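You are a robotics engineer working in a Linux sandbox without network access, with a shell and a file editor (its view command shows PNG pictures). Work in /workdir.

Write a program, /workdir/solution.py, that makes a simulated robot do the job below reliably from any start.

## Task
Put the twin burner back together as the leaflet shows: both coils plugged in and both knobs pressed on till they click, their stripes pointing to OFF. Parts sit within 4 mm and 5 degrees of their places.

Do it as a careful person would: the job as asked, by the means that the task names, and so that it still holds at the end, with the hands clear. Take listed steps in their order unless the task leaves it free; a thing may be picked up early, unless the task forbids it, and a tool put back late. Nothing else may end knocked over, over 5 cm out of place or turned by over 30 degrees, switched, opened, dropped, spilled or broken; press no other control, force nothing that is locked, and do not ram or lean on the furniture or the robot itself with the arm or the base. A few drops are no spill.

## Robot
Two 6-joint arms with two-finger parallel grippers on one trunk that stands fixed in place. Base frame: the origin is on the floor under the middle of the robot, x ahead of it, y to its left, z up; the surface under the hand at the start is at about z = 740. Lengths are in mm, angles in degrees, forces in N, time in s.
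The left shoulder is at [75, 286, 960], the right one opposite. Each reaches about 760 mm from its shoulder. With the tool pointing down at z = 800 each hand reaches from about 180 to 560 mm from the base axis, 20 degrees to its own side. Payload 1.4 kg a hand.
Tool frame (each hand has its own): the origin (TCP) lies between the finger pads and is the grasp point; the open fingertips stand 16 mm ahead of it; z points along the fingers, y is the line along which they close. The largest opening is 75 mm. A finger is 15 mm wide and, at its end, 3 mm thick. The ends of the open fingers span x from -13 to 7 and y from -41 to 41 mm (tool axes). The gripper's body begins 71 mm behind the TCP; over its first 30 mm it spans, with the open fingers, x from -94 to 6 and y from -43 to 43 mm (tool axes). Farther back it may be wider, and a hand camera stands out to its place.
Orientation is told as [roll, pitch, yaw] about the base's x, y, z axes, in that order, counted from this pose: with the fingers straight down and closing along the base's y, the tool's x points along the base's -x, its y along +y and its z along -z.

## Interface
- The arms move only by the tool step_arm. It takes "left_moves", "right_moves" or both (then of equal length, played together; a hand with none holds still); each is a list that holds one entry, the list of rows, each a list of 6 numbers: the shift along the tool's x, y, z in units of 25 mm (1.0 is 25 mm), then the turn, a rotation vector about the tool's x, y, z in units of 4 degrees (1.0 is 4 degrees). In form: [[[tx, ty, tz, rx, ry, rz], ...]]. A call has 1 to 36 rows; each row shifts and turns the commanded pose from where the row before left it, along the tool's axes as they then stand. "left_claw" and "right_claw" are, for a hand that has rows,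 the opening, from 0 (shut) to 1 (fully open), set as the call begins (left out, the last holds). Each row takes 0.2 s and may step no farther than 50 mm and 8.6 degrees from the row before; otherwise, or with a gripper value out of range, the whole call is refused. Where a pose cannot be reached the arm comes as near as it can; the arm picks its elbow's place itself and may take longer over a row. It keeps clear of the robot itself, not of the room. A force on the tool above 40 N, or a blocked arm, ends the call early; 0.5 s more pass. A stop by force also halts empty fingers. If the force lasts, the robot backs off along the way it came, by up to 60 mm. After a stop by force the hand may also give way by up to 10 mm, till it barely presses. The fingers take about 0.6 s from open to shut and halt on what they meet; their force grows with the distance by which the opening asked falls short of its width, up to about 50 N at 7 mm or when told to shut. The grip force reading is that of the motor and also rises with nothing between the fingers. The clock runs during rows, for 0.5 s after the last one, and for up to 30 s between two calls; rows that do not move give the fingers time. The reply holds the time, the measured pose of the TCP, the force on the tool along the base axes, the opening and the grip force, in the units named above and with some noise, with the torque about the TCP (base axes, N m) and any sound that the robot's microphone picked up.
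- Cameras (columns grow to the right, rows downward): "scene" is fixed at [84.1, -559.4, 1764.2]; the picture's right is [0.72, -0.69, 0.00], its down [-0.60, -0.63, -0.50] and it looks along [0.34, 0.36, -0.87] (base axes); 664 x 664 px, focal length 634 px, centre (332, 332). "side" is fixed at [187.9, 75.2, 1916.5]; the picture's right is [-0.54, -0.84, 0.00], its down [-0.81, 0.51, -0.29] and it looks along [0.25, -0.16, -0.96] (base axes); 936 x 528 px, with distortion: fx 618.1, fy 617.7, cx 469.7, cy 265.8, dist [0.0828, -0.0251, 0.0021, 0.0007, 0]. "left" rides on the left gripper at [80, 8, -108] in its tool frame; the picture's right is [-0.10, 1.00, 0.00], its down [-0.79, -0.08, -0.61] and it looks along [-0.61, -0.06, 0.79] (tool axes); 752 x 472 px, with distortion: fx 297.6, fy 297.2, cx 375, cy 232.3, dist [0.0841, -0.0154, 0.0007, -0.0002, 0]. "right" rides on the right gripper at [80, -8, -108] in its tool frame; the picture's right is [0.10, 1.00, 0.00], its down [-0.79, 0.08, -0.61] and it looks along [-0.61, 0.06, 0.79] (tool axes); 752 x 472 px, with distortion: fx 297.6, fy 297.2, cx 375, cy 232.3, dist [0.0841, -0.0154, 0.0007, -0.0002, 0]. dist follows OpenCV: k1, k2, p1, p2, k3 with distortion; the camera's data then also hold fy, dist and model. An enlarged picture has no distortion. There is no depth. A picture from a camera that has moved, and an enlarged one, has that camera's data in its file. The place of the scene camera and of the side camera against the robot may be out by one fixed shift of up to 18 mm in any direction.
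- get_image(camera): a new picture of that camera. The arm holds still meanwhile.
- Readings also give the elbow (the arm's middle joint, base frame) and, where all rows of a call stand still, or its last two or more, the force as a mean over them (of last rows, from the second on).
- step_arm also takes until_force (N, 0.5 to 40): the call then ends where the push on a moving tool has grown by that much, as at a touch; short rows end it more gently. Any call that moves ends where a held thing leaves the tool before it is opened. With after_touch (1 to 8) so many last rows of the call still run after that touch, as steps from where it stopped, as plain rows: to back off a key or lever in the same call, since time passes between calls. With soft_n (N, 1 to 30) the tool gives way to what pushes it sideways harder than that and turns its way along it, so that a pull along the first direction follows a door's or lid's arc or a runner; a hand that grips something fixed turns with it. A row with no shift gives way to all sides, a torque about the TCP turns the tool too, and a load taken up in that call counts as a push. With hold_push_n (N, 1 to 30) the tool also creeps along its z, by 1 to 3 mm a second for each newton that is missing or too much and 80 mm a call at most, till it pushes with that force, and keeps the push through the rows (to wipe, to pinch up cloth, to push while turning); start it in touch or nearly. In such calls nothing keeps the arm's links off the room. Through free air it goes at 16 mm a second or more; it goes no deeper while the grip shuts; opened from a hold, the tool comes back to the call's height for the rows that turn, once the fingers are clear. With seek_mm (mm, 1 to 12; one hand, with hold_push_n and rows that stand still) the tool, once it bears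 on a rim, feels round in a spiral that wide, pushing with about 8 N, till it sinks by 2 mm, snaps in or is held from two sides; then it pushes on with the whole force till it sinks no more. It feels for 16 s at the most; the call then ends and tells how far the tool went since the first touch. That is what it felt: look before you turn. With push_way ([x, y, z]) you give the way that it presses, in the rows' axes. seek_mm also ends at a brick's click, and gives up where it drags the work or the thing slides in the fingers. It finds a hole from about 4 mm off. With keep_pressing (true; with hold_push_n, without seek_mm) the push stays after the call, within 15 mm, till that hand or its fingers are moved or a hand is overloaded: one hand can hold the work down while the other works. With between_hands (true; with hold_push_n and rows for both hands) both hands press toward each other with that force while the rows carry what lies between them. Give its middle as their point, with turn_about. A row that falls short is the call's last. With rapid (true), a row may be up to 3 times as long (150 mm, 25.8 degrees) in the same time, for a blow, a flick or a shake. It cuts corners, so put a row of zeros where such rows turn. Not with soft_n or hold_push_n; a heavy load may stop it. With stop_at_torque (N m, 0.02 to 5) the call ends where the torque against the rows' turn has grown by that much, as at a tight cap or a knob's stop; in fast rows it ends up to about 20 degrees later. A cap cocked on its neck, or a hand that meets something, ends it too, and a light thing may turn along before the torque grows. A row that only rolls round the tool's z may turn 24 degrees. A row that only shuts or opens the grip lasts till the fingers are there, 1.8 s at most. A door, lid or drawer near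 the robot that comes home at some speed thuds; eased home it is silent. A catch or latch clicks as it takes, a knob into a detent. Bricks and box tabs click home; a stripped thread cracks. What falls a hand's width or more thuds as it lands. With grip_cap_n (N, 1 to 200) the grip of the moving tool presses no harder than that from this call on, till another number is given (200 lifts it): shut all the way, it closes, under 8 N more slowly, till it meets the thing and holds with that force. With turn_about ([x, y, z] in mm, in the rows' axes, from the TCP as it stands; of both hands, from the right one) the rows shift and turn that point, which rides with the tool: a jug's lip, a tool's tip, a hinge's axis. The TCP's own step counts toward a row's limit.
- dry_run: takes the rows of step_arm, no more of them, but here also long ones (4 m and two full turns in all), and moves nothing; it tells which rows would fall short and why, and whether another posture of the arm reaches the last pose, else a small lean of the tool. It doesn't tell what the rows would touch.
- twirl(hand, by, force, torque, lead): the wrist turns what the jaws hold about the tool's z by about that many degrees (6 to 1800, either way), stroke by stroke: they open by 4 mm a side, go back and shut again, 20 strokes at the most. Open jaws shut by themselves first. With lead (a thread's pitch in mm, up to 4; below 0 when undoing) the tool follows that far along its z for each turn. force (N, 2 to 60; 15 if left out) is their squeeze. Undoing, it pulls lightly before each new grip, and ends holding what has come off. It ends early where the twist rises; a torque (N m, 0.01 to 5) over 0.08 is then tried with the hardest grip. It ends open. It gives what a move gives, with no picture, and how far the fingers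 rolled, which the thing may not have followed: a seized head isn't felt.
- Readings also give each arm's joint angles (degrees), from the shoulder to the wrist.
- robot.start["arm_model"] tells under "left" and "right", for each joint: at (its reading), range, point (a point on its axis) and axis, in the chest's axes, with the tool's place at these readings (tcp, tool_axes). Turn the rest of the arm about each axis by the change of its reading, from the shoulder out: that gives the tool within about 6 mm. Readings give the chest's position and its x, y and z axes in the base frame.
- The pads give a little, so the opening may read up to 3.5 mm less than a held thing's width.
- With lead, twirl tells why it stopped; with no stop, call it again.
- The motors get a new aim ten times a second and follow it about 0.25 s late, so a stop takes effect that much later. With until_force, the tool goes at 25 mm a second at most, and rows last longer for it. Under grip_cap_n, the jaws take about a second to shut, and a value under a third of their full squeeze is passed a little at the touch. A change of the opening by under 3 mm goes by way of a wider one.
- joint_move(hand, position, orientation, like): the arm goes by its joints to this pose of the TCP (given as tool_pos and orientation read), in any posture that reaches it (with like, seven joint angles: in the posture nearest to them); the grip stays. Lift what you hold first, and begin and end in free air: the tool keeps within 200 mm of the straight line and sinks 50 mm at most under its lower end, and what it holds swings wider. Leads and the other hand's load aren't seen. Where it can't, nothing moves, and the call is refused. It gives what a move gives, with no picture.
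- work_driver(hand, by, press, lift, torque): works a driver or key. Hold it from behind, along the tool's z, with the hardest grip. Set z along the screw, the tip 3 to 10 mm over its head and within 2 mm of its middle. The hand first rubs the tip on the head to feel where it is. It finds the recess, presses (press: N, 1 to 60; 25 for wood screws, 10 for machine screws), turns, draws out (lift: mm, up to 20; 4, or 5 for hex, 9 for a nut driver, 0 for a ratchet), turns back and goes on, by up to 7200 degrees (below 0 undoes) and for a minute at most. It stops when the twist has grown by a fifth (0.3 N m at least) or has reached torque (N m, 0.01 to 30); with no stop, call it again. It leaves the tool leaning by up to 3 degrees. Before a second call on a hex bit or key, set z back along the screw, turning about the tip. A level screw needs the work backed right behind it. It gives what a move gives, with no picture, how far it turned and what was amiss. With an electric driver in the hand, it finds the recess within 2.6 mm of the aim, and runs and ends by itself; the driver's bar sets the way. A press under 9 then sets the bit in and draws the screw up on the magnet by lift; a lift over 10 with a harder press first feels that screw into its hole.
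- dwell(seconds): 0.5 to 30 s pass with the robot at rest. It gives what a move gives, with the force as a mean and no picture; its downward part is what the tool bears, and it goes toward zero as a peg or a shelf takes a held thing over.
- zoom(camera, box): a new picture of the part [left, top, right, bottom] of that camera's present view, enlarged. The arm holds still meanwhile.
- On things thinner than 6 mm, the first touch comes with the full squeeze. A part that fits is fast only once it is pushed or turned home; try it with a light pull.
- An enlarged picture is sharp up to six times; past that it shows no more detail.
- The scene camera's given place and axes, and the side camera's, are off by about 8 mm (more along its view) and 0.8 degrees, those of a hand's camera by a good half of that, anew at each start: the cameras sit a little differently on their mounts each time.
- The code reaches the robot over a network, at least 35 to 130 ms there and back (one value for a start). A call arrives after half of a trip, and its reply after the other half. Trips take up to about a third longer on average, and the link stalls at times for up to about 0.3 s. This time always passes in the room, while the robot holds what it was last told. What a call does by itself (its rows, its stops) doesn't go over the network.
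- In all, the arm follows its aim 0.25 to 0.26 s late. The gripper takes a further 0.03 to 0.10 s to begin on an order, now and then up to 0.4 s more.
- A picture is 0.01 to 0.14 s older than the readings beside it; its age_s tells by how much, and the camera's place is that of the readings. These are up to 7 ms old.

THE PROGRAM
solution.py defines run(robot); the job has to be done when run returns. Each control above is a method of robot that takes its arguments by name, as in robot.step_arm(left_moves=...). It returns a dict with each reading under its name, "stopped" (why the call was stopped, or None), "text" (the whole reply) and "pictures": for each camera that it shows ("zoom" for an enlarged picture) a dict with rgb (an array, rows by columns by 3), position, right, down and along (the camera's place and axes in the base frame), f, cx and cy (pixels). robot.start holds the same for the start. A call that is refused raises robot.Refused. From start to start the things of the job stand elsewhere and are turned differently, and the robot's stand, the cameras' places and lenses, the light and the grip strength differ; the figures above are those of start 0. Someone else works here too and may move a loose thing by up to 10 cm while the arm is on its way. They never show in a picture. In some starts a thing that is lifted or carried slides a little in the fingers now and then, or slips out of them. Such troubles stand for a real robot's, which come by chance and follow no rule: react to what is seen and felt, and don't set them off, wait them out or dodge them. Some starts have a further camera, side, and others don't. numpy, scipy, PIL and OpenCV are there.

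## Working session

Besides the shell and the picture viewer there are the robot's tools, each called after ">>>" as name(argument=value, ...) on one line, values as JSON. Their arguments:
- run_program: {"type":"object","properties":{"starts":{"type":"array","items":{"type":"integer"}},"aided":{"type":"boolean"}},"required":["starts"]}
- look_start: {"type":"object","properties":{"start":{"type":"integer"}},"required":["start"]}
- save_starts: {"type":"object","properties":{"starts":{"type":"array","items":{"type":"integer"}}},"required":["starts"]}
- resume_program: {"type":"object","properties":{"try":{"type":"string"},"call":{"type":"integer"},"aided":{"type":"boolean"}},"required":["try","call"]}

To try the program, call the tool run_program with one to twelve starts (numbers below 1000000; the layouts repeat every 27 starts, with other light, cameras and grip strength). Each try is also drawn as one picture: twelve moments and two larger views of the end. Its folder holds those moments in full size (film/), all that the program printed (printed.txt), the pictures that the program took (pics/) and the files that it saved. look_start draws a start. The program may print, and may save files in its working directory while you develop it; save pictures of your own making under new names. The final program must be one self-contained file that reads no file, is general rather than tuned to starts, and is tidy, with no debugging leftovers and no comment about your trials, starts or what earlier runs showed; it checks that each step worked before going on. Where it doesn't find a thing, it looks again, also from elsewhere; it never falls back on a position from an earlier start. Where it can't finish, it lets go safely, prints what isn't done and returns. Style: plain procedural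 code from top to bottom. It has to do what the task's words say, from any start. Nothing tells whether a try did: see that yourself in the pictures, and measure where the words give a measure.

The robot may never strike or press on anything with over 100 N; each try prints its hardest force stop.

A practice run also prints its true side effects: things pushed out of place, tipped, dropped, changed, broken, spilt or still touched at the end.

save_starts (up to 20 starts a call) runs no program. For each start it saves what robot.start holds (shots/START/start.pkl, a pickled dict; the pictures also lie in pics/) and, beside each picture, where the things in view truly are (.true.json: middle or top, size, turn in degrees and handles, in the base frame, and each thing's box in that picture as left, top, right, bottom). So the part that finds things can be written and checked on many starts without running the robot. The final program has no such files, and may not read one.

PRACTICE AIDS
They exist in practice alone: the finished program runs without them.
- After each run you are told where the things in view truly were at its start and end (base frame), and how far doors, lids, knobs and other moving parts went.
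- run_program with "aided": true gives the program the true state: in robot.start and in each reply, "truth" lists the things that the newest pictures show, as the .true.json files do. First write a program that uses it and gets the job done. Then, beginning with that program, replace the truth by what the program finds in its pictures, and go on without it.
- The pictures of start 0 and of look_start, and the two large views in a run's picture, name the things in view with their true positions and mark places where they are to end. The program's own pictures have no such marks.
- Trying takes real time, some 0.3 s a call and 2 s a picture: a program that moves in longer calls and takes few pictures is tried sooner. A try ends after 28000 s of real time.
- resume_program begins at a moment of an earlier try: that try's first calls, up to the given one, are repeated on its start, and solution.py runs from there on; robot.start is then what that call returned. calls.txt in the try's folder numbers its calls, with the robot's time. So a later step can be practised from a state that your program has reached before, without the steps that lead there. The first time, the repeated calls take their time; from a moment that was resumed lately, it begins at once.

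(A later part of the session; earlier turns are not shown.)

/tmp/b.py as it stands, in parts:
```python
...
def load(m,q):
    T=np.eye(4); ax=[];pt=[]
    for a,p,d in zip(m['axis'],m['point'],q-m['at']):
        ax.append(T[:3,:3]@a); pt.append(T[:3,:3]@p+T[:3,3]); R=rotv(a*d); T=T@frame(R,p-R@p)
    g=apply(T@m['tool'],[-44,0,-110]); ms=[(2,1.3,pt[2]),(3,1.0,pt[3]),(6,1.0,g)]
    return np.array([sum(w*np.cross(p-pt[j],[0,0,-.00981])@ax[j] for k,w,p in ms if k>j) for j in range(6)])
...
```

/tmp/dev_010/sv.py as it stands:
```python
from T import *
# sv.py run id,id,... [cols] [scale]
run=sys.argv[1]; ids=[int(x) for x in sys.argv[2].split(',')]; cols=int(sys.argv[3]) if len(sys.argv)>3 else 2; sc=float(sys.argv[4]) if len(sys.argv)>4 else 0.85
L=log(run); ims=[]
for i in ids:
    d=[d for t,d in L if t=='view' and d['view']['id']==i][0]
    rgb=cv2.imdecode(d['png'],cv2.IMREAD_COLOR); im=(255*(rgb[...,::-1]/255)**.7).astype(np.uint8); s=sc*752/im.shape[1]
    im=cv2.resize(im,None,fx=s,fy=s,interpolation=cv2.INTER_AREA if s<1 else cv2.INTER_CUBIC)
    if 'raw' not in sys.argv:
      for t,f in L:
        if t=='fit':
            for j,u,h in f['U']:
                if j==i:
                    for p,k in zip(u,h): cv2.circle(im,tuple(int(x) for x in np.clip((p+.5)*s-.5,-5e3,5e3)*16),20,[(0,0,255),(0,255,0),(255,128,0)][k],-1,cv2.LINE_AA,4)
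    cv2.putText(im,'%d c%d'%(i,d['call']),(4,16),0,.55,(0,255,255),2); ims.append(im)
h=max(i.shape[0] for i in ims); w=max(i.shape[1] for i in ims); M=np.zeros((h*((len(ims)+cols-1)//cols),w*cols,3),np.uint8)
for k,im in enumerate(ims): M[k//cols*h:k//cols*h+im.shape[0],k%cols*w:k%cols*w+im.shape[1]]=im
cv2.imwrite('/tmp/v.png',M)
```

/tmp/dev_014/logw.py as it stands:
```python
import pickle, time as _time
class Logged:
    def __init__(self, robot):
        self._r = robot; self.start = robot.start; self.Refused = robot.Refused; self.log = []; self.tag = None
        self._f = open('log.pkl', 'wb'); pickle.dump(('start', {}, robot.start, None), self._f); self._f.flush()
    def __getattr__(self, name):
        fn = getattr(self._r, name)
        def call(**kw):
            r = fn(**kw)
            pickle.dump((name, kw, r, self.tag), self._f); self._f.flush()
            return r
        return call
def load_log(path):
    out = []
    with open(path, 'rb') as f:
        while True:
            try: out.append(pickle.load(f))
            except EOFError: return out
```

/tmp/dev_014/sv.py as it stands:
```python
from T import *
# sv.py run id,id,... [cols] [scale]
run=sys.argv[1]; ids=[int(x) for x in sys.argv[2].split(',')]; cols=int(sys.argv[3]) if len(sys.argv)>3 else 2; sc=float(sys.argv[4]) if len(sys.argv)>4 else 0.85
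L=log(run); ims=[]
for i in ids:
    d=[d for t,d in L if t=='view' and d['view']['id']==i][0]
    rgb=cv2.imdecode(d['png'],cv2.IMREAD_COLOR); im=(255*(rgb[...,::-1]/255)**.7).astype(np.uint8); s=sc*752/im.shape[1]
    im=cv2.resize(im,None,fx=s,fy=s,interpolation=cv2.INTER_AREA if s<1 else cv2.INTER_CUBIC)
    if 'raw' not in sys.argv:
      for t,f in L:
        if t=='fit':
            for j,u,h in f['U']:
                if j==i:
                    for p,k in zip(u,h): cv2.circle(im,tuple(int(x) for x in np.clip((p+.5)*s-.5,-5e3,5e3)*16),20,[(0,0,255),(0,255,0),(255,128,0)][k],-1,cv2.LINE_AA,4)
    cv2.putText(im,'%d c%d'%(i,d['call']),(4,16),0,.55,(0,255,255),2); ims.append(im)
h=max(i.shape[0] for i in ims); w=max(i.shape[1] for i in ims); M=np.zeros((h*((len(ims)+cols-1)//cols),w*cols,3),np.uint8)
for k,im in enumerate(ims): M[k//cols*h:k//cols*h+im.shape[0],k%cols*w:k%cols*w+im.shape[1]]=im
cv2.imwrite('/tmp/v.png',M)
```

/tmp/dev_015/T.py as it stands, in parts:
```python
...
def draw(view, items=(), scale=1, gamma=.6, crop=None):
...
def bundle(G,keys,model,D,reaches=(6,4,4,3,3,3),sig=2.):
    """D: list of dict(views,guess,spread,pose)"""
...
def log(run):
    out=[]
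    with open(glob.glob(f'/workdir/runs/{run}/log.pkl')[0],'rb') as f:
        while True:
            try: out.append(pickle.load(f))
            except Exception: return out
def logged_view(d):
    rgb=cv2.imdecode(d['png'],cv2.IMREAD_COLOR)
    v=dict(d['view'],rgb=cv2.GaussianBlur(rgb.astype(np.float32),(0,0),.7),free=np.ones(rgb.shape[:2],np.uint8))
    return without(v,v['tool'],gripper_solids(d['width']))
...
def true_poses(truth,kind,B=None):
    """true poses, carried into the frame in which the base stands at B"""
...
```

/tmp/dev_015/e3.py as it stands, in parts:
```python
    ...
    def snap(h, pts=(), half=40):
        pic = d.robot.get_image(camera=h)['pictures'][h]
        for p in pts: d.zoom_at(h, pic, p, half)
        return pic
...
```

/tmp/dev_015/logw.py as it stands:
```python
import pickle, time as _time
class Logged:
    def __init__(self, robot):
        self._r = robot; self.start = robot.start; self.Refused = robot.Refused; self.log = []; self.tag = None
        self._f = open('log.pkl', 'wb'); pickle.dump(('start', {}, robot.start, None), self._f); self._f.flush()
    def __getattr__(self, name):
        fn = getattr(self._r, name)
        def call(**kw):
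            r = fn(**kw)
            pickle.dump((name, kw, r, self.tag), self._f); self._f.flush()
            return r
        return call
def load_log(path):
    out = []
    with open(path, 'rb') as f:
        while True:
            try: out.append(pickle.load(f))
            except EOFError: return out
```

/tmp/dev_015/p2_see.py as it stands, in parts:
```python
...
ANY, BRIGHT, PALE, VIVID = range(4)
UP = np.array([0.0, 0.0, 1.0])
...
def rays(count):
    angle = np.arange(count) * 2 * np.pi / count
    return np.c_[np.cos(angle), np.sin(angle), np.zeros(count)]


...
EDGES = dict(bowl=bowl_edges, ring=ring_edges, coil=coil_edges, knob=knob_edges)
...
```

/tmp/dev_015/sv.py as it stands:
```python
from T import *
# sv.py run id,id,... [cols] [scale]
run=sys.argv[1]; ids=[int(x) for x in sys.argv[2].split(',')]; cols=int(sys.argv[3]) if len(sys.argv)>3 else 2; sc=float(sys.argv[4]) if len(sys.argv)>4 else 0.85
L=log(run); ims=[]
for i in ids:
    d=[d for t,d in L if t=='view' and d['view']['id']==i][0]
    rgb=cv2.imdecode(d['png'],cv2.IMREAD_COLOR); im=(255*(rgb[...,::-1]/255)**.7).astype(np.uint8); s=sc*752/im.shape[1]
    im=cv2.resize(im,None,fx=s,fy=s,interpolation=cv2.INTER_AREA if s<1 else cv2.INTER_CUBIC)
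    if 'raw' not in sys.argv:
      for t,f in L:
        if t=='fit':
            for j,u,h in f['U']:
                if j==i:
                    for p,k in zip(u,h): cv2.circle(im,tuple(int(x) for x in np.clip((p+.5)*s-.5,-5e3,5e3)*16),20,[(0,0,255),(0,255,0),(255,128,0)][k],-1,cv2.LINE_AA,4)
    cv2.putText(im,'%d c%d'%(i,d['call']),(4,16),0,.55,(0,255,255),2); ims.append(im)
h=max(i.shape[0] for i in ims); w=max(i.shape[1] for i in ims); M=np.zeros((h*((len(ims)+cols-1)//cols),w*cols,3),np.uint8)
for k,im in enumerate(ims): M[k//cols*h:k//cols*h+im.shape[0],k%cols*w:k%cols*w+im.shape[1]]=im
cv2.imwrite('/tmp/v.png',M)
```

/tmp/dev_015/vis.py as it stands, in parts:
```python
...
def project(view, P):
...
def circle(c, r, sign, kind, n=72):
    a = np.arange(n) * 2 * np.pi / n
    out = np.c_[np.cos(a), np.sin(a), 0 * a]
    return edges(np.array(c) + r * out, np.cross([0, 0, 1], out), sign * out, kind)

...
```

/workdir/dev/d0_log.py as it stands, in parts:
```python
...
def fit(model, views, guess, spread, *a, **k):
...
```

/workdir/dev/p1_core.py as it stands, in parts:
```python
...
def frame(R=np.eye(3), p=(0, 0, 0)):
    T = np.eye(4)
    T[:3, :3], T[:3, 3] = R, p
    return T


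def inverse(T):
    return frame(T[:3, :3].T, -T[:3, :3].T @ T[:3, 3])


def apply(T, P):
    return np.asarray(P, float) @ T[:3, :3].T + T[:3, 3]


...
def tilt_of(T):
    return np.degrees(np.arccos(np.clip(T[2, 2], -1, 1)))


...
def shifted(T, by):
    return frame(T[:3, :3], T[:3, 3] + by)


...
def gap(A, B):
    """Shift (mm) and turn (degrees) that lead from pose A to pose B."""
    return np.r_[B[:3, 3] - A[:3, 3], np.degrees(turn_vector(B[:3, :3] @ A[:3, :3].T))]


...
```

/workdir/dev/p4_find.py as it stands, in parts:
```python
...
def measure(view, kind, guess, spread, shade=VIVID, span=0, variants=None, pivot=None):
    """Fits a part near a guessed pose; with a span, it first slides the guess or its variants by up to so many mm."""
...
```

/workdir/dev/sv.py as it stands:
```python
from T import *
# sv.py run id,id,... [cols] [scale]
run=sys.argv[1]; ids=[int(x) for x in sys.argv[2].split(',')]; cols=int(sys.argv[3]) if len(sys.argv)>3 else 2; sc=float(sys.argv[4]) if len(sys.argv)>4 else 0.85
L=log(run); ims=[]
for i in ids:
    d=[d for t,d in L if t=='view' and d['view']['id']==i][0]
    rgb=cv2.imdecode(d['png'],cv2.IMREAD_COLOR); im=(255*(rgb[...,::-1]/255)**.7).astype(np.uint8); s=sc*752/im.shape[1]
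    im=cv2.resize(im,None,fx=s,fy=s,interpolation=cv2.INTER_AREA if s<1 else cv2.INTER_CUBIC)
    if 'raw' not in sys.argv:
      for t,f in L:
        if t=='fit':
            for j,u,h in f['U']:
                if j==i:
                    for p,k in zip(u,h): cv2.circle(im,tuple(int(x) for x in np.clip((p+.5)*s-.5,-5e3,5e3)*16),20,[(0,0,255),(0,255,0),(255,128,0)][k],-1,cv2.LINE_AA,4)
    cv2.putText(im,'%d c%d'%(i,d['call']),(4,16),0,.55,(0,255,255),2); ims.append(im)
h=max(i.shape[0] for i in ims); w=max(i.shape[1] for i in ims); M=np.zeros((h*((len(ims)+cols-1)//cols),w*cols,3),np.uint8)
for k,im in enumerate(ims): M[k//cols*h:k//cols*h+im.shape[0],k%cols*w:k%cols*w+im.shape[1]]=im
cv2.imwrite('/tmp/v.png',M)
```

```bash
cd /workdir/dev; cat > /tmp/insp.py <<'E'
import sys; sys.path.insert(0,'/workdir/dev')
from T import *
D=[]
for r in sys.argv[1:]:
    L=log(r); V={d['view']['id']:d for t,d in L if t=='view'}
    for t,d in L:
        if t=='inspect':
            v=V[d['id']]; tr=v['truth']
            if not tr or not any(x['name']=='twin burner base' for x in tr): continue
            seat=d['base']@d['seat']
            near=lambda k: min(true_poses(tr,k,d['base']) or [np.eye(4)],key=lambda P:np.linalg.norm(P[:3,3]-seat[:3,3]))
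            D.append(dict(d,run=r,v=v,plain=V[d['id']-1],true=near(d['kind']),bowl=near('bowl')))
pickle.dump(D,open('/tmp/insp.pkl','wb'))
for k,d in enumerate(D):
    B=inverse(d['base'])
    print(k,d['run'][4:],d['call'],d['kind'],d['side'],'id',d['id'],'true',(B@d['true'])[:3,3].round(1),'bowl',(B@d['bowl'])[:2,3].round(1),'err',gap(B@d['true'],B@d['pose'])[:3].round(1))
E
./py /tmp/insp.py 016_start{0,1,9,5,19,16} | cut -c1-130
```

```text
0 start0 56 bowl 1 id 22 true [ -1. 101. -20.] bowl [ -1. 101.] err [0.9 1.2 2.2]
1 start0 83 bowl -1 id 32 true [  -1. -101.  -20.] bowl [  -1. -101.] err [ 0.8 -0.3  2.4]
2 start0 115 ring 1 id 43 true [ -1.  109.    2.5] bowl [ -1. 101.] err [ 5.2 -2.7 -2.1]
3 start0 145 ring 1 id 53 true [ -5.  105.    2.5] bowl [ -1. 101.] err [ 3.3  4.  -7.6]
4 start0 177 ring 1 id 63 true [  0.  108.    2.5] bowl [ -1. 101.] err [ 3.6 -2.  -1.4]
5 start0 209 ring 1 id 73 true [  1.  104.    2.5] bowl [ -1. 101.] err [ 2.5  3.6 -2.5]
6 start0 242 ring 1 id 83 true [  4.  101.    2.5] bowl [ -1. 100.] err [1.8 2.1 1.2]
7 start0 257 ring 1 id 86 true [  0.  100.    2.5] bowl [ -3. 100.] err [ 1.1  1.2 -0.1]
8 start0 290 ring -1 id 97 true [  3.  -96.    2.5] bowl [ -2. -99.] err [-0.1 -1.2  1.4]
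9 start0 305 ring -1 id 100 true [  1.  -99.    2.5] bowl [  -3. -101.] err [-0.1 -0.9  1. ]
10 start0 318 ring -1 id 103 true [  1.  -99.    2.5] bowl [  -3. -101.] err [-0.2 -1.4  0.9]
11 start0 365 coil 1 id 119 true [ -2. 100.  10.] bowl [ -3. 100.] err [1.5 0.4 0.5]
12 start0 427 coil -1 id 139 true [  -2. -100.   10.] bowl [  -2. -101.] err [ 1.5 -0.1  1.2]
13 start0 496 knob 1 id 160 true [-90.   31.    1.5] bowl [ -3. 100.] err [1.1 0.6 0.8]
14 start0 557 knob -1 id 179 true [-90.  -31.    1.5] bowl [  -2. -101.] err [ 1.4 -0.1  1. ]
15 start1 57 bowl 1 id 22 true [ -2.5  99.  -20. ] bowl [-2.5 99. ] err [1.6 1.9 2.5]
16 start1 84 bowl -1 id 32 true [  -1.5 -101.1  -20. ] bowl [  -1.5 -101.1] err [ 1.  -0.5  2. ]
17 start1 113 ring 1 id 43 true [ -2.5 100.    0.5] bowl [ -2.5 100. ] err [-0.2 -0.6  0.9]
18 start1 146 ring 1 id 53 true [ -3.5 101.    0.5] bowl [ -2.5 101. ] err [ 0.5 -1.1  1.1]
19 start9 57 bowl 1 id 22 true [ -3. 100. -20.] bowl [ -3. 100.] err [1.4 0.7 2.3]
20 start9 88 bowl -1 id 32 true [  -2. -101.  -20.] bowl [  -2. -101.] err [ 2.3 -0.  -0.2]
21 start9 121 ring 1 id 43 true [-1.  96.   2.5] bowl [ -2. 101.] err [0.2 1.2 1.3]
22 start9 134 ring 1 id 46 true [-1.  98.   2.5] bowl [ -2. 101.] err [0.3 1.9 0.9]
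23 start9 166 ring -1 id 57 true [ -1.  -91.    2.5] bowl [  -2. -101.] err [ 0.7 -1.1  3.9]
24 start9 198 ring -1 id 67 true [ -3.  -98.    0.5] bowl [ -2. -99.] err [ 3.1 -0.6  1.8]
25 start9 227 ring -1 id 77 true [  -3.  -100.     0.5] bowl [ -3. -99.] err [ 3.7 -0.8  0.3]
26 start9 254 ring -1 id 87 true [  -4.  -100.     0.5] bowl [  -3. -100.] err [ 4.2 -1.2  0.2]
27 start9 285 ring -1 id 97 true [ -1.  -93.    2.5] bowl [ -2. -99.] err [ 0.6 -2.   1.7]
28 start9 300 ring -1 id 100 true [  0.  -97.    2.5] bowl [  -2. -101.] err [ 0.5 -1.9  1.4]
29 start9 315 ring -1 id 103 true [  0.  -98.    2.5] bowl [  -2. -101.] err [ 0.7 -1.5  0.9]
30 start9 374 coil 1 id 123 true [ -3. 100.  10.] bowl [ -2. 101.] err [ 2.   0.9 -0.1]
31 start9 439 coil -1 id 144 true [ -2.  -98.7  10. ] bowl [  -1. -101.] err [ 1.5 -0.5  0.4]
32 start9 517 knob 1 id 167 true [-90.   31.    1.5] bowl [ -2. 101.] err [1.2 0.4 0.2]
33 start9 584 knob -1 id 186 true [-90.  -31.    1.5] bowl [  -1. -101.] err [ 1.5 -0.3  0.8]
34 start5 57 bowl 1 id 22 true [ -2.  99. -20.] bowl [-2. 99.] err [1.5 0.9 2.3]
35 start5 87 bowl -1 id 32 true [  -1. -100.  -20.] bowl [  -1. -100.] err [ 1.2 -1.1  2. ]
36 start5 117 ring 1 id 43 true [ 5.  95.   2.5] bowl [-2. 99.] err [-0.4  1.4  4.4]
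37 start5 147 ring 1 id 53 true [-2.  99.   0.5] bowl [ -2. 100.] err [ 1.5 -0.8  1.6]
38 start5 179 ring 1 id 63 true [  6.  102.    2.5] bowl [ -1. 100.] err [1.1 1.5 2.8]
39 start5 194 ring 1 id 66 true [  3.  100.    2.5] bowl [ -1. 100.] err [-0.4  1.3  1.3]
40 start5 205 ring 1 id 69 true [  3.  100.    2.5] bowl [ -1. 100.] err [-0.3  1.5  1.2]
41 start5 221 ring 1 id 72 true [ 1.  99.   2.5] bowl [-3. 99.] err [ 0.6 -0.1  0.1]
42 start5 233 ring 1 id 75 true [ 1.  99.   2.5] bowl [-3. 99.] err [0.3 0.6 1.5]
43 start5 266 ring -1 id 86 true [  -1.  -106.     2.5] bowl [  -2. -101.] err [ 3.5  3.7 -1.9]
44 start5 297 ring -1 id 96 true [  -3.  -100.     0.5] bowl [  -3. -100.] err [ 3.8 -1.3  0.2]
45 start5 358 ring -1 id 113 true [  -1.  -101.     0.5] bowl [  -2. -101.] err [-0.4  1.4  0.6]
46 start5 388 ring -1 id 123 true [  -3.  -101.     0.5] bowl [  -2. -101.] err [2.5 1.  0.8]
47 start5 422 ring -1 id 133 true [   7.  -107.     2.5] bowl [  -1. -101.] err [-0.4  0.7  0.1]
48 start5 452 ring -1 id 143 true [   0.  -100.     0.5] bowl [  -1. -100.] err [ 1.2 -0.2  0.7]
49 start19 56 bowl 1 id 22 true [ -2. 101. -20.] bowl [ -2. 101.] err [ 2.3  0.  -0.6]
50 start19 85 bowl -1 id 32 true [  -2. -101.  -20.] bowl [  -2. -101.] err [ 2.6 -0.1 -1. ]
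51 start19 113 ring 1 id 43 true [ 5.  93.   2.5] bowl [ -2. 101.] err [-0.3  2.8  5.7]
52 start19 207 ring 1 id 69 true [ -3.  102.    0.5] bowl [ -2. 101.] err [ 2.6 -1.1  1. ]
53 start19 240 ring -1 id 80 true [  8.  -99.    2.5] bowl [  -2. -101.] err [-0.1 -0.9  4.8]
54 start19 272 ring -1 id 90 true [  -1.  -102.     0.5] bowl [  -2. -101.] err [1.4 1.9 0.6]
55 start19 301 ring -1 id 100 true [ -5.  -97.    2.5] bowl [  -2. -101.] err [ 0.3  2.4 -2.6]
56 start19 343 ring -1 id 114 true [  -2.  -102.     0.5] bowl [  -2. -101.] err [3.6 0.  0.4]
57 start19 373 ring -1 id 124 true [  -1.  -100.     0.5] bowl [  -1. -100.] err [ 3.1 -0.4  0.9]
58 start16 56 bowl 1 id 22 true [ -3. 100. -20.] bowl [ -3. 100.] err [1.7 0.4 2.4]
59 start16 83 bowl -1 id 32 true [ -3. -99. -20.] bowl [ -3. -99.] err [ 1.7 -1.6  2.5]
60 start16 117 ring 1 id 43 true [-3.  98.   0.5] bowl [-3. 99.] err [1.1 1.3 2.1]
61 start16 149 ring -1 id 54 true [  2.  -97.    2.5] bowl [ -1. -99.] err [-0.2 -2.1  1.2]
62 start16 164 ring -1 id 57 true [ -2.  -99.    0.5] bowl [  -3. -100.] err [ 0.2 -1.9  1.7]
```

```bash
cd /workdir/dev; ./py - <<'E'
from T import *
D=pickle.load(open('/tmp/insp.pkl','rb')); ims=[]
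for k in (3,17,25,44,52,60):
    d=D[k]; v=logged_view(d['v']); im=draw(v,[],1,.7); print(im.shape)
    u=project(v,apply(d['true'],86*rays(4))); c=u.mean(0).astype(int); h=int(np.ptp(u,axis=0).max()*.62)
    im=cv2.resize(cv2.getRectSubPix(im,(2*h,2*h),tuple(map(float,c))),(460,460),interpolation=cv2.INTER_AREA); cv2.putText(im,str(k),(5,20),0,.7,(0,255,255),2); ims.append(im)
cv2.imwrite('/tmp/v.png',np.vstack([np.hstack(ims[:3]),np.hstack(ims[3:])]))
E
```

```text
(472, 752, 3)
(472, 752, 3)
(472, 752, 3)
(472, 752, 3)
(472, 752, 3)
(472, 752, 3)
```

View /tmp/v.png

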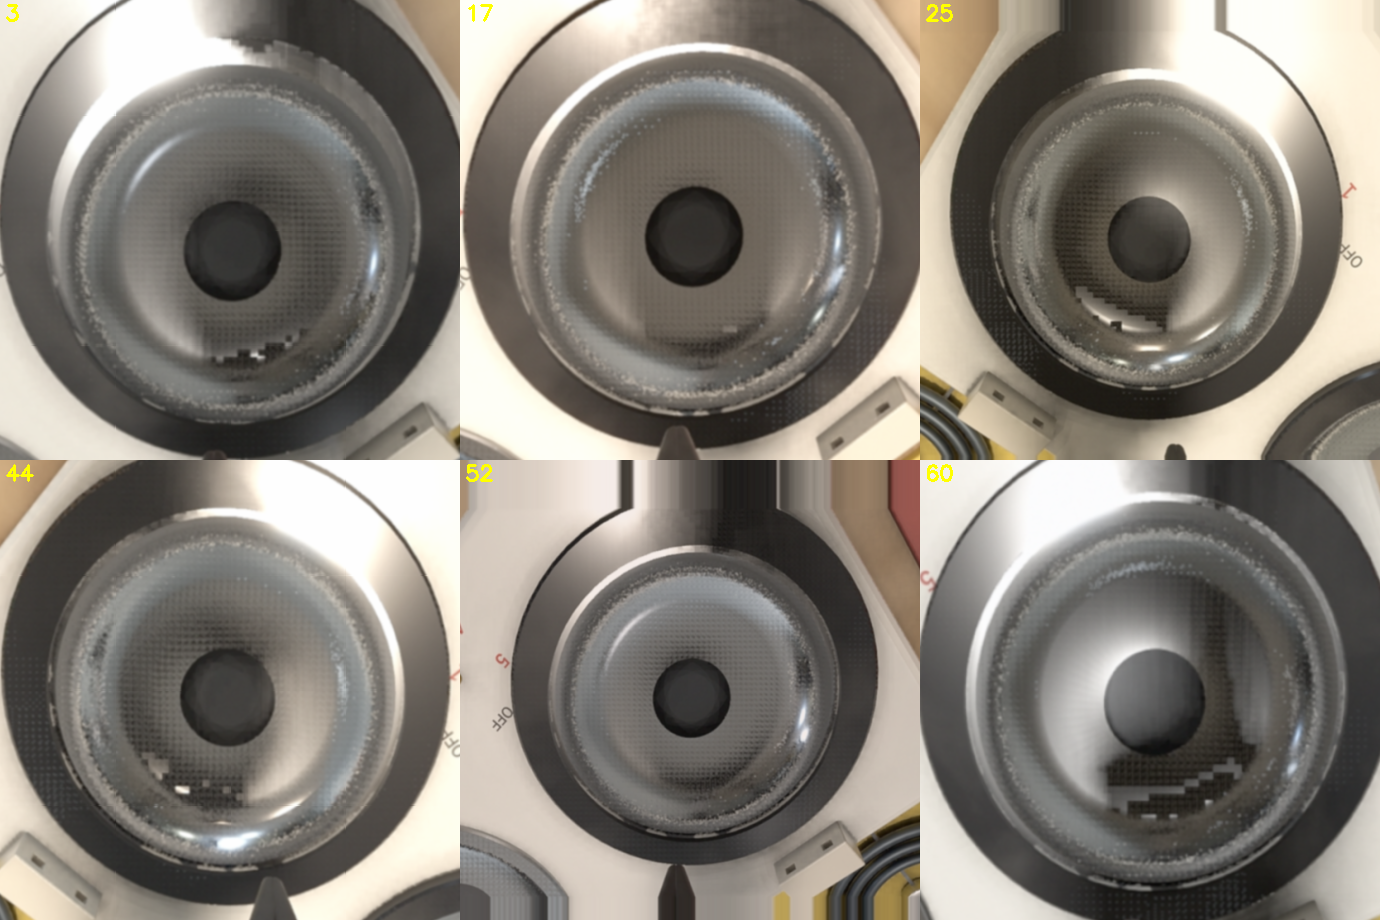

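```bash
cd /workdir/dev; cat > /tmp/ringfit.py <<'E'
import sys; sys.path.insert(0,'/workdir/dev')
from T import *
D=[d for d in pickle.load(open('/tmp/insp.pkl','rb')) if d['kind']=='ring']
G=dict(r=86.,zs=6.,inner=67.9,h=8.,hole=19.9)
def ringm(eye):
    rim=circle(UP*G['zs'],G['r'],1,BRIGHT,96); rim[np.sum(rim[:,6:9]*(eye-rim[:,:3]),1)>0,2]=0
    return np.vstack([rim,circle(UP*G['h'],G['inner'],-1,ANY,48)])
holem=lambda eye: circle(UP*1.3,G['hole'],-1,ANY,48)
for d in D:
    d['views']=[logged_view(d['v'])]; d['guess']=d['pose']=shifted(d['true'],[1.4,0,0]); d['spread']=(3,3,1.5,1,1,.01)
G0=dict(G); bundle(G,['r','zs','inner'],ringm,D[::2],sig=.7)
G=G0 if 'keep' in sys.argv else G
EDGES['ring']=lambda eye,k: ringm(eye)
out=[]
for d in D:
    B=inverse(d['base']); v=d['views'][0]
    f=measure(v,'ring',d['base']@d['seat'],(3,3,1.,.8,.8,.01),ANY,30)
    bs=d['base']@frame(p=np.r_[d['seat'][:2,3],-19.5])
    s=snap(holem,v,[bs],6)[0][1]
    b=fit(holem,[v],s,(2,2,1,.01,.01,.01),(6,4,3,2))
    R,Bo,Rt,Bt=[(B@T)[:3,3] for T in (f['pose'],b['pose'],d['true'],d['bowl'])]
    out.append(np.r_[R-Rt,Bo-Bt,(R-Bo-Rt+Bt)[:2]])
    print(d['run'][9:],d['call'],'%.2f %.2f'%(f['share'],b['share']),'d true',(Rt-Bt)[:2].round(0),'seated' if Rt[2]<1.5 else '      ','meas %.1f'%np.linalg.norm((R-Bo)[:2]),'z %.1f tilt %.1f'%(R[2],tilt_of(B@f['pose'])),'err',out[-1][6:].round(1))
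print(np.mean(out,0),np.std(out,0))
E
./py /tmp/ringfit.py
```

```text
shares [0.86 0.87 0.9  0.84 0.91 0.87 0.8  0.92 0.9  0.91 0.82 0.83 0.9  0.94 0.91 0.91 0.92 0.93 0.89 0.9  0.92 0.9 ]
r=85.33(0.10), zs=9.26(0.13), inner=68.20(0.08)
0 115 0.52 1.00 d true [0. 8.]        meas 6.2 z -0.6 tilt 0.2 err [ 1.9 -2.1]
0 145 0.49 1.00 d true [-4.  4.]        meas 3.6 z -0.3 tilt 0.4 err [ 1.6 -1.4]
0 177 0.68 1.00 d true [1. 7.]        meas 6.1 z 0.3 tilt 0.7 err [ 0.1 -1. ]
0 209 0.89 1.00 d true [2. 3.]        meas 3.7 z 1.8 tilt 1.1 err [-0.   0.1]
0 242 0.91 1.00 d true [5. 1.]        meas 4.8 z 2.3 tilt 1.0 err [-0.5  0.5]
0 257 0.91 1.00 d true [3. 0.]        meas 2.3 z 1.8 tilt 0.9 err [-0.7  0.5]
0 290 0.88 1.00 d true [5. 3.]        meas 4.9 z 2.3 tilt 1.2 err [-1.  -0.2]
0 305 0.95 1.00 d true [4. 2.]        meas 3.2 z 2.0 tilt 1.1 err [-1.2 -0.4]
0 318 0.92 1.00 d true [4. 2.]        meas 2.8 z 2.1 tilt 1.0 err [-1.4 -1. ]
1 113 0.94 1.00 d true [ 0. -0.] seated meas 1.6 z -0.0 tilt 0.1 err [-1.6  0.5]
1 146 0.89 1.00 d true [-1. -0.] seated meas 1.6 z -0.1 tilt 0.1 err [-0.5  0.8]
9 121 0.82 1.00 d true [ 1. -5.]        meas 4.8 z 2.3 tilt 1.2 err [-0.5  0.3]
9 134 0.83 1.00 d true [ 1. -3.]        meas 2.2 z 1.8 tilt 0.8 err [-0.6  0.9]
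9 166 0.90 1.00 d true [ 1. 10.]        meas 9.6 z 3.1 tilt 1.2 err [-0.4 -0.4]
9 198 0.94 1.00 d true [-1.  1.] seated meas 1.2 z 0.5 tilt 0.1 err [ 0.  -0.4]
9 227 0.92 1.00 d true [-0. -1.] seated meas 2.1 z 0.4 tilt 0.2 err [-1.2 -0.7]
9 254 0.93 1.00 d true [-1.  0.] seated meas 1.8 z 0.7 tilt 0.3 err [-0.7 -0.4]
9 285 0.89 1.00 d true [1. 6.]        meas 5.0 z 2.6 tilt 1.0 err [-0.4 -1. ]
9 300 0.95 1.00 d true [2. 4.]        meas 3.2 z 2.5 tilt 1.0 err [-0.8 -1. ]
9 315 0.94 1.00 d true [2. 3.]        meas 2.8 z 2.1 tilt 0.9 err [-0.7 -0.5]
5 117 0.85 1.00 d true [ 7. -4.]        meas 6.5 z 2.5 tilt 1.1 err [-1.4  0.8]
5 147 0.95 1.00 d true [ 0. -1.] seated meas 1.1 z 0.3 tilt 0.2 err [-1.   0.6]
5 179 0.87 1.00 d true [7. 2.]        meas 7.0 z 2.2 tilt 1.2 err [-0.5  0.5]
5 194 0.93 1.00 d true [4. 0.]        meas 3.5 z 2.2 tilt 1.0 err [-0.7  1. ]
5 205 0.92 1.00 d true [ 4. -0.]        meas 3.5 z 1.9 tilt 1.1 err [-0.6  1. ]
5 221 0.96 1.00 d true [4. 0.]        meas 2.5 z 1.8 tilt 0.8 err [-1.6  0.5]
5 233 0.95 1.00 d true [4. 0.]        meas 2.4 z 2.1 tilt 0.6 err [-1.6  0.5]
5 266 0.70 0.92 d true [ 1. -5.]        meas 3.8 z 1.2 tilt 0.4 err [-0.3  1.2]
5 297 0.92 0.96 d true [-0.  0.] seated meas 1.2 z 0.2 tilt 0.2 err [-1.  -0.6]
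5 358 0.95 1.00 d true [1. 0.] seated meas 0.8 z 0.9 tilt 0.1 err [-1.1 -0.8]
5 388 0.93 1.00 d true [-1.  0.] seated meas 1.8 z 0.6 tilt 0.3 err [-0.5 -1. ]
5 422 0.82 0.98 d true [ 8. -6.]        meas 9.1 z 2.3 tilt 0.5 err [-1.1  0. ]
5 452 0.93 1.00 d true [1. 0.] seated meas 0.6 z 1.0 tilt 0.1 err [-0.5 -0.3]
19 113 0.54 1.00 d true [ 7. -8.]        meas 6.9 z 4.6 tilt 0.3 err [-2.4  2.8]
19 207 0.96 1.00 d true [-1.  1.] seated meas 1.8 z 0.2 tilt 0.1 err [-0.3  0.3]
19 240 0.62 1.00 d true [10.  2.]        meas 9.3 z 4.9 tilt 0.4 err [-0.8 -0.4]
19 272 0.93 1.00 d true [ 1. -1.] seated meas 1.6 z 0.2 tilt 0.2 err [-0.8 -0.6]
19 301 0.90 1.00 d true [-3.  4.]        meas 5.2 z 2.1 tilt 1.0 err [-1.1 -0.9]
19 343 0.94 1.00 d true [ 0. -1.] seated meas 1.7 z 0.3 tilt 0.2 err [-0.9 -0.5]
19 373 0.92 1.00 d true [0. 0.] seated meas 0.4 z 0.4 tilt 0.1 err [-0.4 -0.1]
16 117 0.95 0.96 d true [-0. -1.] seated meas 0.8 z 0.8 tilt 0.1 err [-0.7  0.6]
16 149 0.84 1.00 d true [3. 2.]        meas 2.8 z 2.4 tilt 1.1 err [-0.6 -0.6]
16 164 0.95 1.00 d true [1. 1.] seated meas 0.5 z 0.6 tilt 0.3 err [-0.6 -0.7]
[ 1.09 -0.09 -0.28  1.77 -0.    0.76 -0.67 -0.09] [0.64 1.13 0.92 0.29 0.51 0.35 0.71 0.86]
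```

```bash
cd /workdir/dev; for s in 0 9 5 16; do ./py tl.py 016_start$s | grep -E "MSG (draw|inspect ring)" | grep -B1 -A1 draw | cut -c1-110; done | grep -v "^--"
```

```text
242 MSG inspect ring 1 0.5 [ 5.9  0.9  3.4  0.1 -1.5 -0. ]
248 MSG draw [ 0.6 -1.   0.2 -0.3 -0.1  2. ] [-1.  -0.1 -0. ]
252 MSG draw [ 1.5  1.1  0.4 -0.7  0.7  1.4] [-1.  -0.1 -0. ]
257 MSG inspect ring 1 0.4 [ 1.1 -1.   2.1 -0.7  0.8  0. ]
290 MSG inspect ring -1 0.5 [ 3.1  4.1  3.6 -0.6  1.  -0. ]
296 MSG draw [-0.1 -0.7 -0.4  1.3  0.3  1. ] [-0.6 -0.8 -0. ]
300 MSG draw [-0.3  2.8  0.2 -1.9 -1.   1.5] [-0.6 -0.8 -0. ]
305 MSG inspect ring -1 0.5 [ 1.1  1.3  3.2 -0.5  0.6 -0. ]
309 MSG draw [-1.3  0.3 -0.4  0.   0.2  0.3] [-0.6 -0.8 -0. ]
313 MSG draw [ 0.6  2.7  0.7 -1.7 -1.2  1.1] [-0.6 -0.8 -0. ]
318 MSG inspect ring -1 0.5 [ 1.   0.9  3.1 -0.5  0.4 -0. ]
121 MSG inspect ring 1 0.5 [ 0.8 -3.5  3.5  1.8  0.1 -0. ]
125 MSG draw [-0.7  0.4  0.2 -0.1 -0.2 -0.2] [-0.2  1.  -0. ]
129 MSG draw [-0.6 -2.1  0.6 -2.   0.2 -1.3] [-0.2  1.  -0. ]
134 MSG inspect ring 1 0.6 [ 0.9 -0.8  3.1  1.1  0.2 -0. ]
285 MSG inspect ring -1 0.6 [-0.7  6.   3.9 -0.9  0.  -0. ]
292 MSG draw [ 0.9 -2.2 -0.7  1.2  0.3 -1.7] [ 0.1 -1.  -0. ]
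295 MSG draw [-0.6  0.2 -0.1  1.   0.7 -0.5] [ 0.1 -1.  -0. ]
300 MSG inspect ring -1 0.6 [ 0.2  2.1  3.6 -0.7  0.  -0. ]
307 MSG draw [ 0.3 -0.7 -0.8  0.3  0.2 -1. ] [-0.1 -1.  -0. ]
310 MSG draw [ 0.3 -0.2  0.2  0.2 -0.3  0.5] [-0.1 -1.  -0. ]
315 MSG inspect ring -1 0.6 [ 0.4  1.6  3.1 -0.7  0.  -0. ]
179 MSG inspect ring 1 0.6 [ 7.6  3.6  5.  -0.  -0.7  0. ]
186 MSG draw [ 2.7 -2.4  0.8  1.2 -1.  -1.6] [-0.9 -0.4 -0. ]
189 MSG draw [ 0.5  1.6  0.2 -2.2  1.6  1.8] [-0.9 -0.4 -0. ]
194 MSG inspect ring 1 0.5 [ 3.1  1.5  3.5  0.1  0.4 -0. ]
198 MSG draw [-0.3 -1.   0.5 -0.2 -0.1 -0.1] [-0.9 -0.4 -0. ]
200 MSG draw [-0.5 -1.1 -0.2  0.9 -1.1 -0.1] [-0.9 -0.4 -0. ]
205 MSG inspect ring 1 0.5 [ 3.2  1.6  3.4  0.1  0.6 -0. ]
212 MSG draw [-0.8 -0.2 -1.1  3.6 -2.9 -1.3] [-0.9 -0.4 -0. ]
216 MSG draw [ 1.6  1.2  0.3  0.2 -0.8  2.1] [-0.9 -0.4 -0. ]
221 MSG inspect ring 1 0.5 [ 2.1 -1.   2.3 -0.8 -1.6  0. ]
226 MSG draw [-0.1  0.4 -0.5 -0.1  0.2  0.2] [-0.9  0.4 -0. ]
228 MSG draw [ 0.4 -0.1 -0.2 -1.   0.3  0.6] [-0.9  0.4 -0. ]
233 MSG inspect ring 1 0.5 [ 1.8 -0.3  3.7 -0.8 -1.8  0. ]
149 MSG inspect ring -1 0.5 [ 3.1  1.4  3.4 -0.7  0.8  0. ]
155 MSG draw [-0.5 -0.1 -0.7  0.2  1.1 -1.8] [-0.9 -0.4 -0. ]
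159 MSG draw [ 0.9  0.9  0.  -1.  -1.5  1.4] [-0.9 -0.4 -0. ]
164 MSG inspect ring -1 0.6 [-0.5 -0.3  1.9 -0.2  0.   0. ]
```

```bash
cd /workdir/dev; for s in 0 1 9 5 19 16; do ./py tl.py 016_start$s | grep -E "MSG pick off" | awk '{printf "%s:%s ", $5, $0 ~ /\[ / ? $9 : $8}'; echo; done | sed 's/ring:/r/g;s/bowl:/b/g'; ./py tl.py 016_start5 194 200 F | cut -c1-150
```

```text
b-0.1 b-0.1 r-0.6 r-1.2 r-0.7 r0.4 r0.4 r-1.3 coil:3.3 coil:0.2 skirt:0.6 knob:2. skirt:0.5 knob:2. 
b0.1 b-0.2 r0.2 r-0.1 r0.1 r0.9 r-0.2 
b0.3 b0.3 r-1.2 r-1.4 r-0.5 r-0. r-0. r0.6 coil:1.3 coil:1.2 skirt:0.5 knob:2.2 skirt:1. knob:2.2 
b-0.4 b0.1 r-1.4 r-0.1 r0.4 r0.4 r0. r-0.3 r0.3 r-0.7 r-1.4 r-0.7 
b-0. b-0. r-1.4 r0.4 r-0. r0.3 r0.1 r0.6 r-0.3 r0. r0.3 r0.4 r-0. r-0.2 
b0.4 b0.1 r-1.8 r0. coil:3.1 
194   view 66 l f682
194     fit <genexpr> 0.46 63 [367.7 151.3 801.1] yaw -2.6 tilt 0.5 d [-1.2  0.3  1.   0.1  0.4  0. ]
194 MSG inspect ring 1 0.5 [ 3.1  1.5  3.5  0.1  0.4 -0. ]
195     {'left_claw': 0.0} w 0.1 F [7.7, -4.2, -1.3]  []
195 296 play swing l [308.7 132.8 853.4] err [-6.1  1.3 -0.1  0.7  1.1  0.6]
196     {'left_claw': 0.0} w 0.1 F [0.05, -0.58, 3.37]  []
196 297 play glide l [313.1 131.9 844.2] err [-1.7  0.4  1.6  0.   0.1  0. ]
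197   view 67 l f298
197     fit track_base 0.57 81 [364.5  49.8 798.2] yaw -2.8 tilt 0.3 d [ 3.9 -0.4  1.4 -0.1 -0.2 -0.2]
198     {} w 0.1 F [-0.57, -1.22, 3.75]  []
198 300 play glide l [318.6 130.5 819.2] err [-0.3 -1.   0.5 -0.2 -0.1 -0.1]
198 MSG draw [-0.3 -1.   0.5 -0.2 -0.1 -0.1] [-0.9 -0.4 -0. ]
199     {} w 0.1 F [7.03, -3.7, -2.39]  []
199 302 play glide l [308.2 126.3 817.8] err [-0.2 -0.7 -0.9 -0.3 -0.1 -0.4]
200     {} w 0.1 F [5.81, -2.48, -1.82]  []
200 303 play settle l [307.9 125.9 818.5] err [-0.5 -0.7  0.1 -0.2  0.2 -0.1]
200 MSG draw [-0.5 -1.1 -0.2  0.9 -1.1 -0.1] [-0.9 -0.4 -0. ]
```

```bash
cd /workdir/dev; ./py tl.py 016_start16 165 235 | grep -vE "settle|\{" | cut -c1-140 | head -70
```

```text
165 268 play swing r [ 286.9 -400.2  959.9] err [-3.1 -0.3 -0.1 -0.1  0.4 -0. ]
166 271 play swing l [494.2 170.  951.2] err [-1.4 -0.9 -2.5 -0.1  0.8 -0.1]
167   view 58 l f298
168   view 59 l f683
168     fit <genexpr> 0.73 277 [575.3 186.6 748.2] yaw -0.6 tilt 0.2 d [-0.7 -0.1 -0.2 -0.1  0.2 -0.6]
168     fit <genexpr> 0.74 278 [575.3 186.6 748.3] yaw -0.7 tilt 0.2 d [-0.7 -0.1 -0.1 -0.1  0.2  7.3]
168     fit <genexpr> 0.56 211 [577.3 186.4 745.9] yaw -15.3 tilt 0.5 d [ 1.6 -0.4 -2.2 -0.1 -0.5  0.7]
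169 275 play swing l [564.7 186.9 849.2] err [-1.9  0.2 -4.3  0.2  0.8 -0.5]
170 277 play glide l [566.  187.  807.6] err [-0.7  0.3 -3.8  0.1  0.3  0. ]
171   view 60 l f424
171     fit <genexpr> 0.18 56 [571.3 172.7 746.8] yaw -0.2 tilt 0.7 d [-1.4 -1.   0.6 -0.5  0.1  0.4]
171 MSG FAIL coil 1 the coil is not where it was seen
174 282 play glide l [565.4 187.7 839. ] err [-0.7  0.1 -2.7  0.1  0.6 -0.1]
176 284 play glide l [569.1 187.2 857.2] err [ 3.9 -0.8  3.7 -0.3 -0.9 -0.1]
177 286 play swing l [535.2 190.8 876.5] err [-2.6  1.4 -2.   0.3  0.8  0.1]
178   view 61 l f596
178     fit <genexpr> 0.15 53 [571.1 182.5 743.4] yaw -47.7 tilt 0.8 d [ 0.9  0.4 -0.6  0.6  0.6  0.3]
178     fit <genexpr> 0.18 55 [577.4 168.3 755.1] yaw -169.4 tilt 0.7 d [ 0.  -0.7 -1.4  0.2  0.7 -1.4]
178     fit <genexpr> 0.15 46 [580.3 175.1 756.3] yaw -12.4 tilt 0.3 d [ 0.   0.5 -1.6 -0.2  0.2  3.6]
179   view 62 l f298
180   view 63 l f594
180     fit <genexpr> 0.47 169 [569.4 153.8 747.6] yaw -35.6 tilt 1.3 d [ 0.8 -0.6 -1.1  0.  -1.3 -3.6]
180     fit <genexpr> 0.47 167 [569.2 154.  747.4] yaw -43.7 tilt 0.2 d [ 0.5 -0.3 -1.3  0.1 -0.2 -3.7]
180     fit <genexpr> 0.49 176 [569.  154.  748.3] yaw -29.1 tilt 1.5 d [ 0.2 -0.7 -0.4  0.1 -1.5 -5. ]
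181   view 64 l f727
181     fit <genexpr> 0.45 124 [573.5 -73.3 747.8] yaw -22.4 tilt 0.2 d [-1.   2.2  1.  -0.1 -0.1  1.6]
181     fit <genexpr> 0.68 182 [571.7 -69.6 750.2] yaw -1.0 tilt 0.1 d [-2.8  5.9  3.5 -0.1 -0.  -1. ]
181     fit <genexpr> 0.49 132 [574.1 -74.7 746.9] yaw -30.6 tilt 0.1 d [-0.4  0.8  0.1 -0.  -0.   1.4]
182 295 play swing l [289.7 400.1 960.8] err [-0.3  0.1  0.8  0.  -0.  -0.1]
183 299 play swing r [565.  -69.4 851.2] err [ 2.9  3.5 -2.3  0.4 -0.7  0.1]
184 301 play glide r [562.3 -73.9 808.5] err [ 0.2 -1.1 -4.1 -0.   0.3 -0.2]
185   view 65 r f327
185     fit <genexpr> 0.77 210 [572.6 -70.6 745.9] yaw -1.0 tilt 0.9 d [ 1.6  0.4 -2.3 -0.7  0.4 -0. ]
186 303 play glide r [562.  -72.  776.5] err [-1.1  1.7 -0.9  0.1 -0.   0.1]
187   view 66 r f348
187     fit <genexpr> 0.74 184 [570.9 -67.  746. ] yaw -0.3 tilt 0.9 d [-1.7  3.6  0.1  0.1  0.1  0.7]
190 307 play glide r [560.6 -70.3 766.1] err [-0.8 -0.1  5.1 -0.3 -0.  -0.2]
191 309 play glide r [561.7 -72.8 765.9] err [ 0.2 -2.5  6.4 -0.1  0.  -0.3]
192   view 67 r f328
192     fit <genexpr> 0.74 171 [572.6 -68.6 745.4] yaw -0.4 tilt 0.6 d [ 1.6 -1.6 -0.6  0.3  0.  -0.1]
192 MSG pick off coil [-1.5 -0.9  3.1 -0.4  0.  -0.2] q [25.6 66.  51.4 38.4 93.6  3.1]
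194 313 play glide r [564.  -72.9 786.9] err [-0.2  0.1  2.7  0.1  0.2  0.2]
195   view 68 r f319
195     fit <genexpr> 0.80 163 [575.4 -69.6 765.5] yaw 4.7 tilt 2.3 d [ 0.1 -0.8 -1.2 -1.1  1.9  4.9]
195 MSG hold coil 0.8 5.5 [ 0.6 -0.8  1.1 -1.4  2.1 -4.7] w 25.0
196 314 play glide r [564.  -73.7 861.5] err [ 2.7  0.5  5.7  0.5 -1.1 -0. ]
197 318 play swing r [311.1 151.1 854.1] err [-5.5 -7.1 -4.2 -2.5  0.7  0.2]
198   view 69 r f298
198     fit <genexpr> 0.81 167 [322.9 153.2 832.9] yaw 0.1 tilt 2.4 d [-0.3 -0.1  0.2  0.2 -0.1  0. ]
198 MSG hold coil 0.8 0.5 [ 0.2 -0.  -0.4 -0.1 -0.1  0. ] w 25.0
198     fit track_base 0.32 25 [348.   60.6 795.4] yaw -0.1 tilt 0.1 d [-0.8  0.1 -0.8  0.1  0.1 -0.1]
198     fit track_base 0.74 56 [365.7  47.1 795.9] yaw 1.3 tilt 0.2 d [-0.1  1.6 -0.3  0.1 -0.  -0.3]
199 320 play glide r [334.2 147.  841.8] err [ 2.4  2.8  1.8  1.  -0.5 -0.1]
200   view 70 r f298
200     fit <genexpr> 0.78 160 [346.4 150.4 821. ] yaw 1.1 tilt 1.4 d [ 0.   0.   0.  -0.  -0.2 -0. ]
200 MSG hold coil 0.8 0.2 [-0.  -0.   0.   0.1 -0.2 -0. ] w 25.0
200     fit track_base 0.68 34 [365.8  46.6 796.6] yaw 1.1 tilt 0.2 d [ 0.1 -0.6  0.7  0.  -0.  -0.1]
201 322 play glide r [333.4 146.5 839.2] err [ 0.4  2.7  5.5  0.8 -0.4  0.1]
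207   view 71 r f298
208   view 72 r f1484
208     fit <genexpr> 0.81 171 [346.6 151.4 813.4] yaw -0.4 tilt 3.3 d [ 0.   0.1  0.2  0.6 -1.7 -1.3]
208 MSG hold coil 0.8 2.3 [-0.1  0.1 -0.2  0.4 -1.9  1.1] w 25.0
208     fit line_up 0.73 183 [346.5 151.3 813.3] yaw -0.0 tilt 3.2 d [ 0.1 -0.2 -0.1 -0.  -0.   0.3]
208     fit track_base 0.64 32 [363.2  46.2 794.7] yaw 1.2 tilt 0.1 d [-2.5 -0.3 -1.9 -0.   0.2  0. ]
208 MSG off [-14.6   4.6   9.5   2.   -2.5  -1.1] miss 7.4
214   view 73 r f298
215   view 74 r f1500
215     fit <genexpr> 0.82 180 [345.9 149.8 813. ] yaw 1.4 tilt 3.8 d [ 0.4  0.2  0.1  0.7 -2.  -0.6]
215 MSG hold coil 0.8 2.2 [-0.5  0.1  0.1  0.2 -2.1  0.5] w 25.2
215     fit line_up 0.75 193 [346.  149.7 812.9] yaw 1.6 tilt 3.9 d [ 0.4  0.1 -0.2 -0.1 -0.2  0.2]
```

```bash
cd /workdir; dev/py dev/sv.py 016_start16 60,63,69,70 2 0.85
```

```text
(no output)
```

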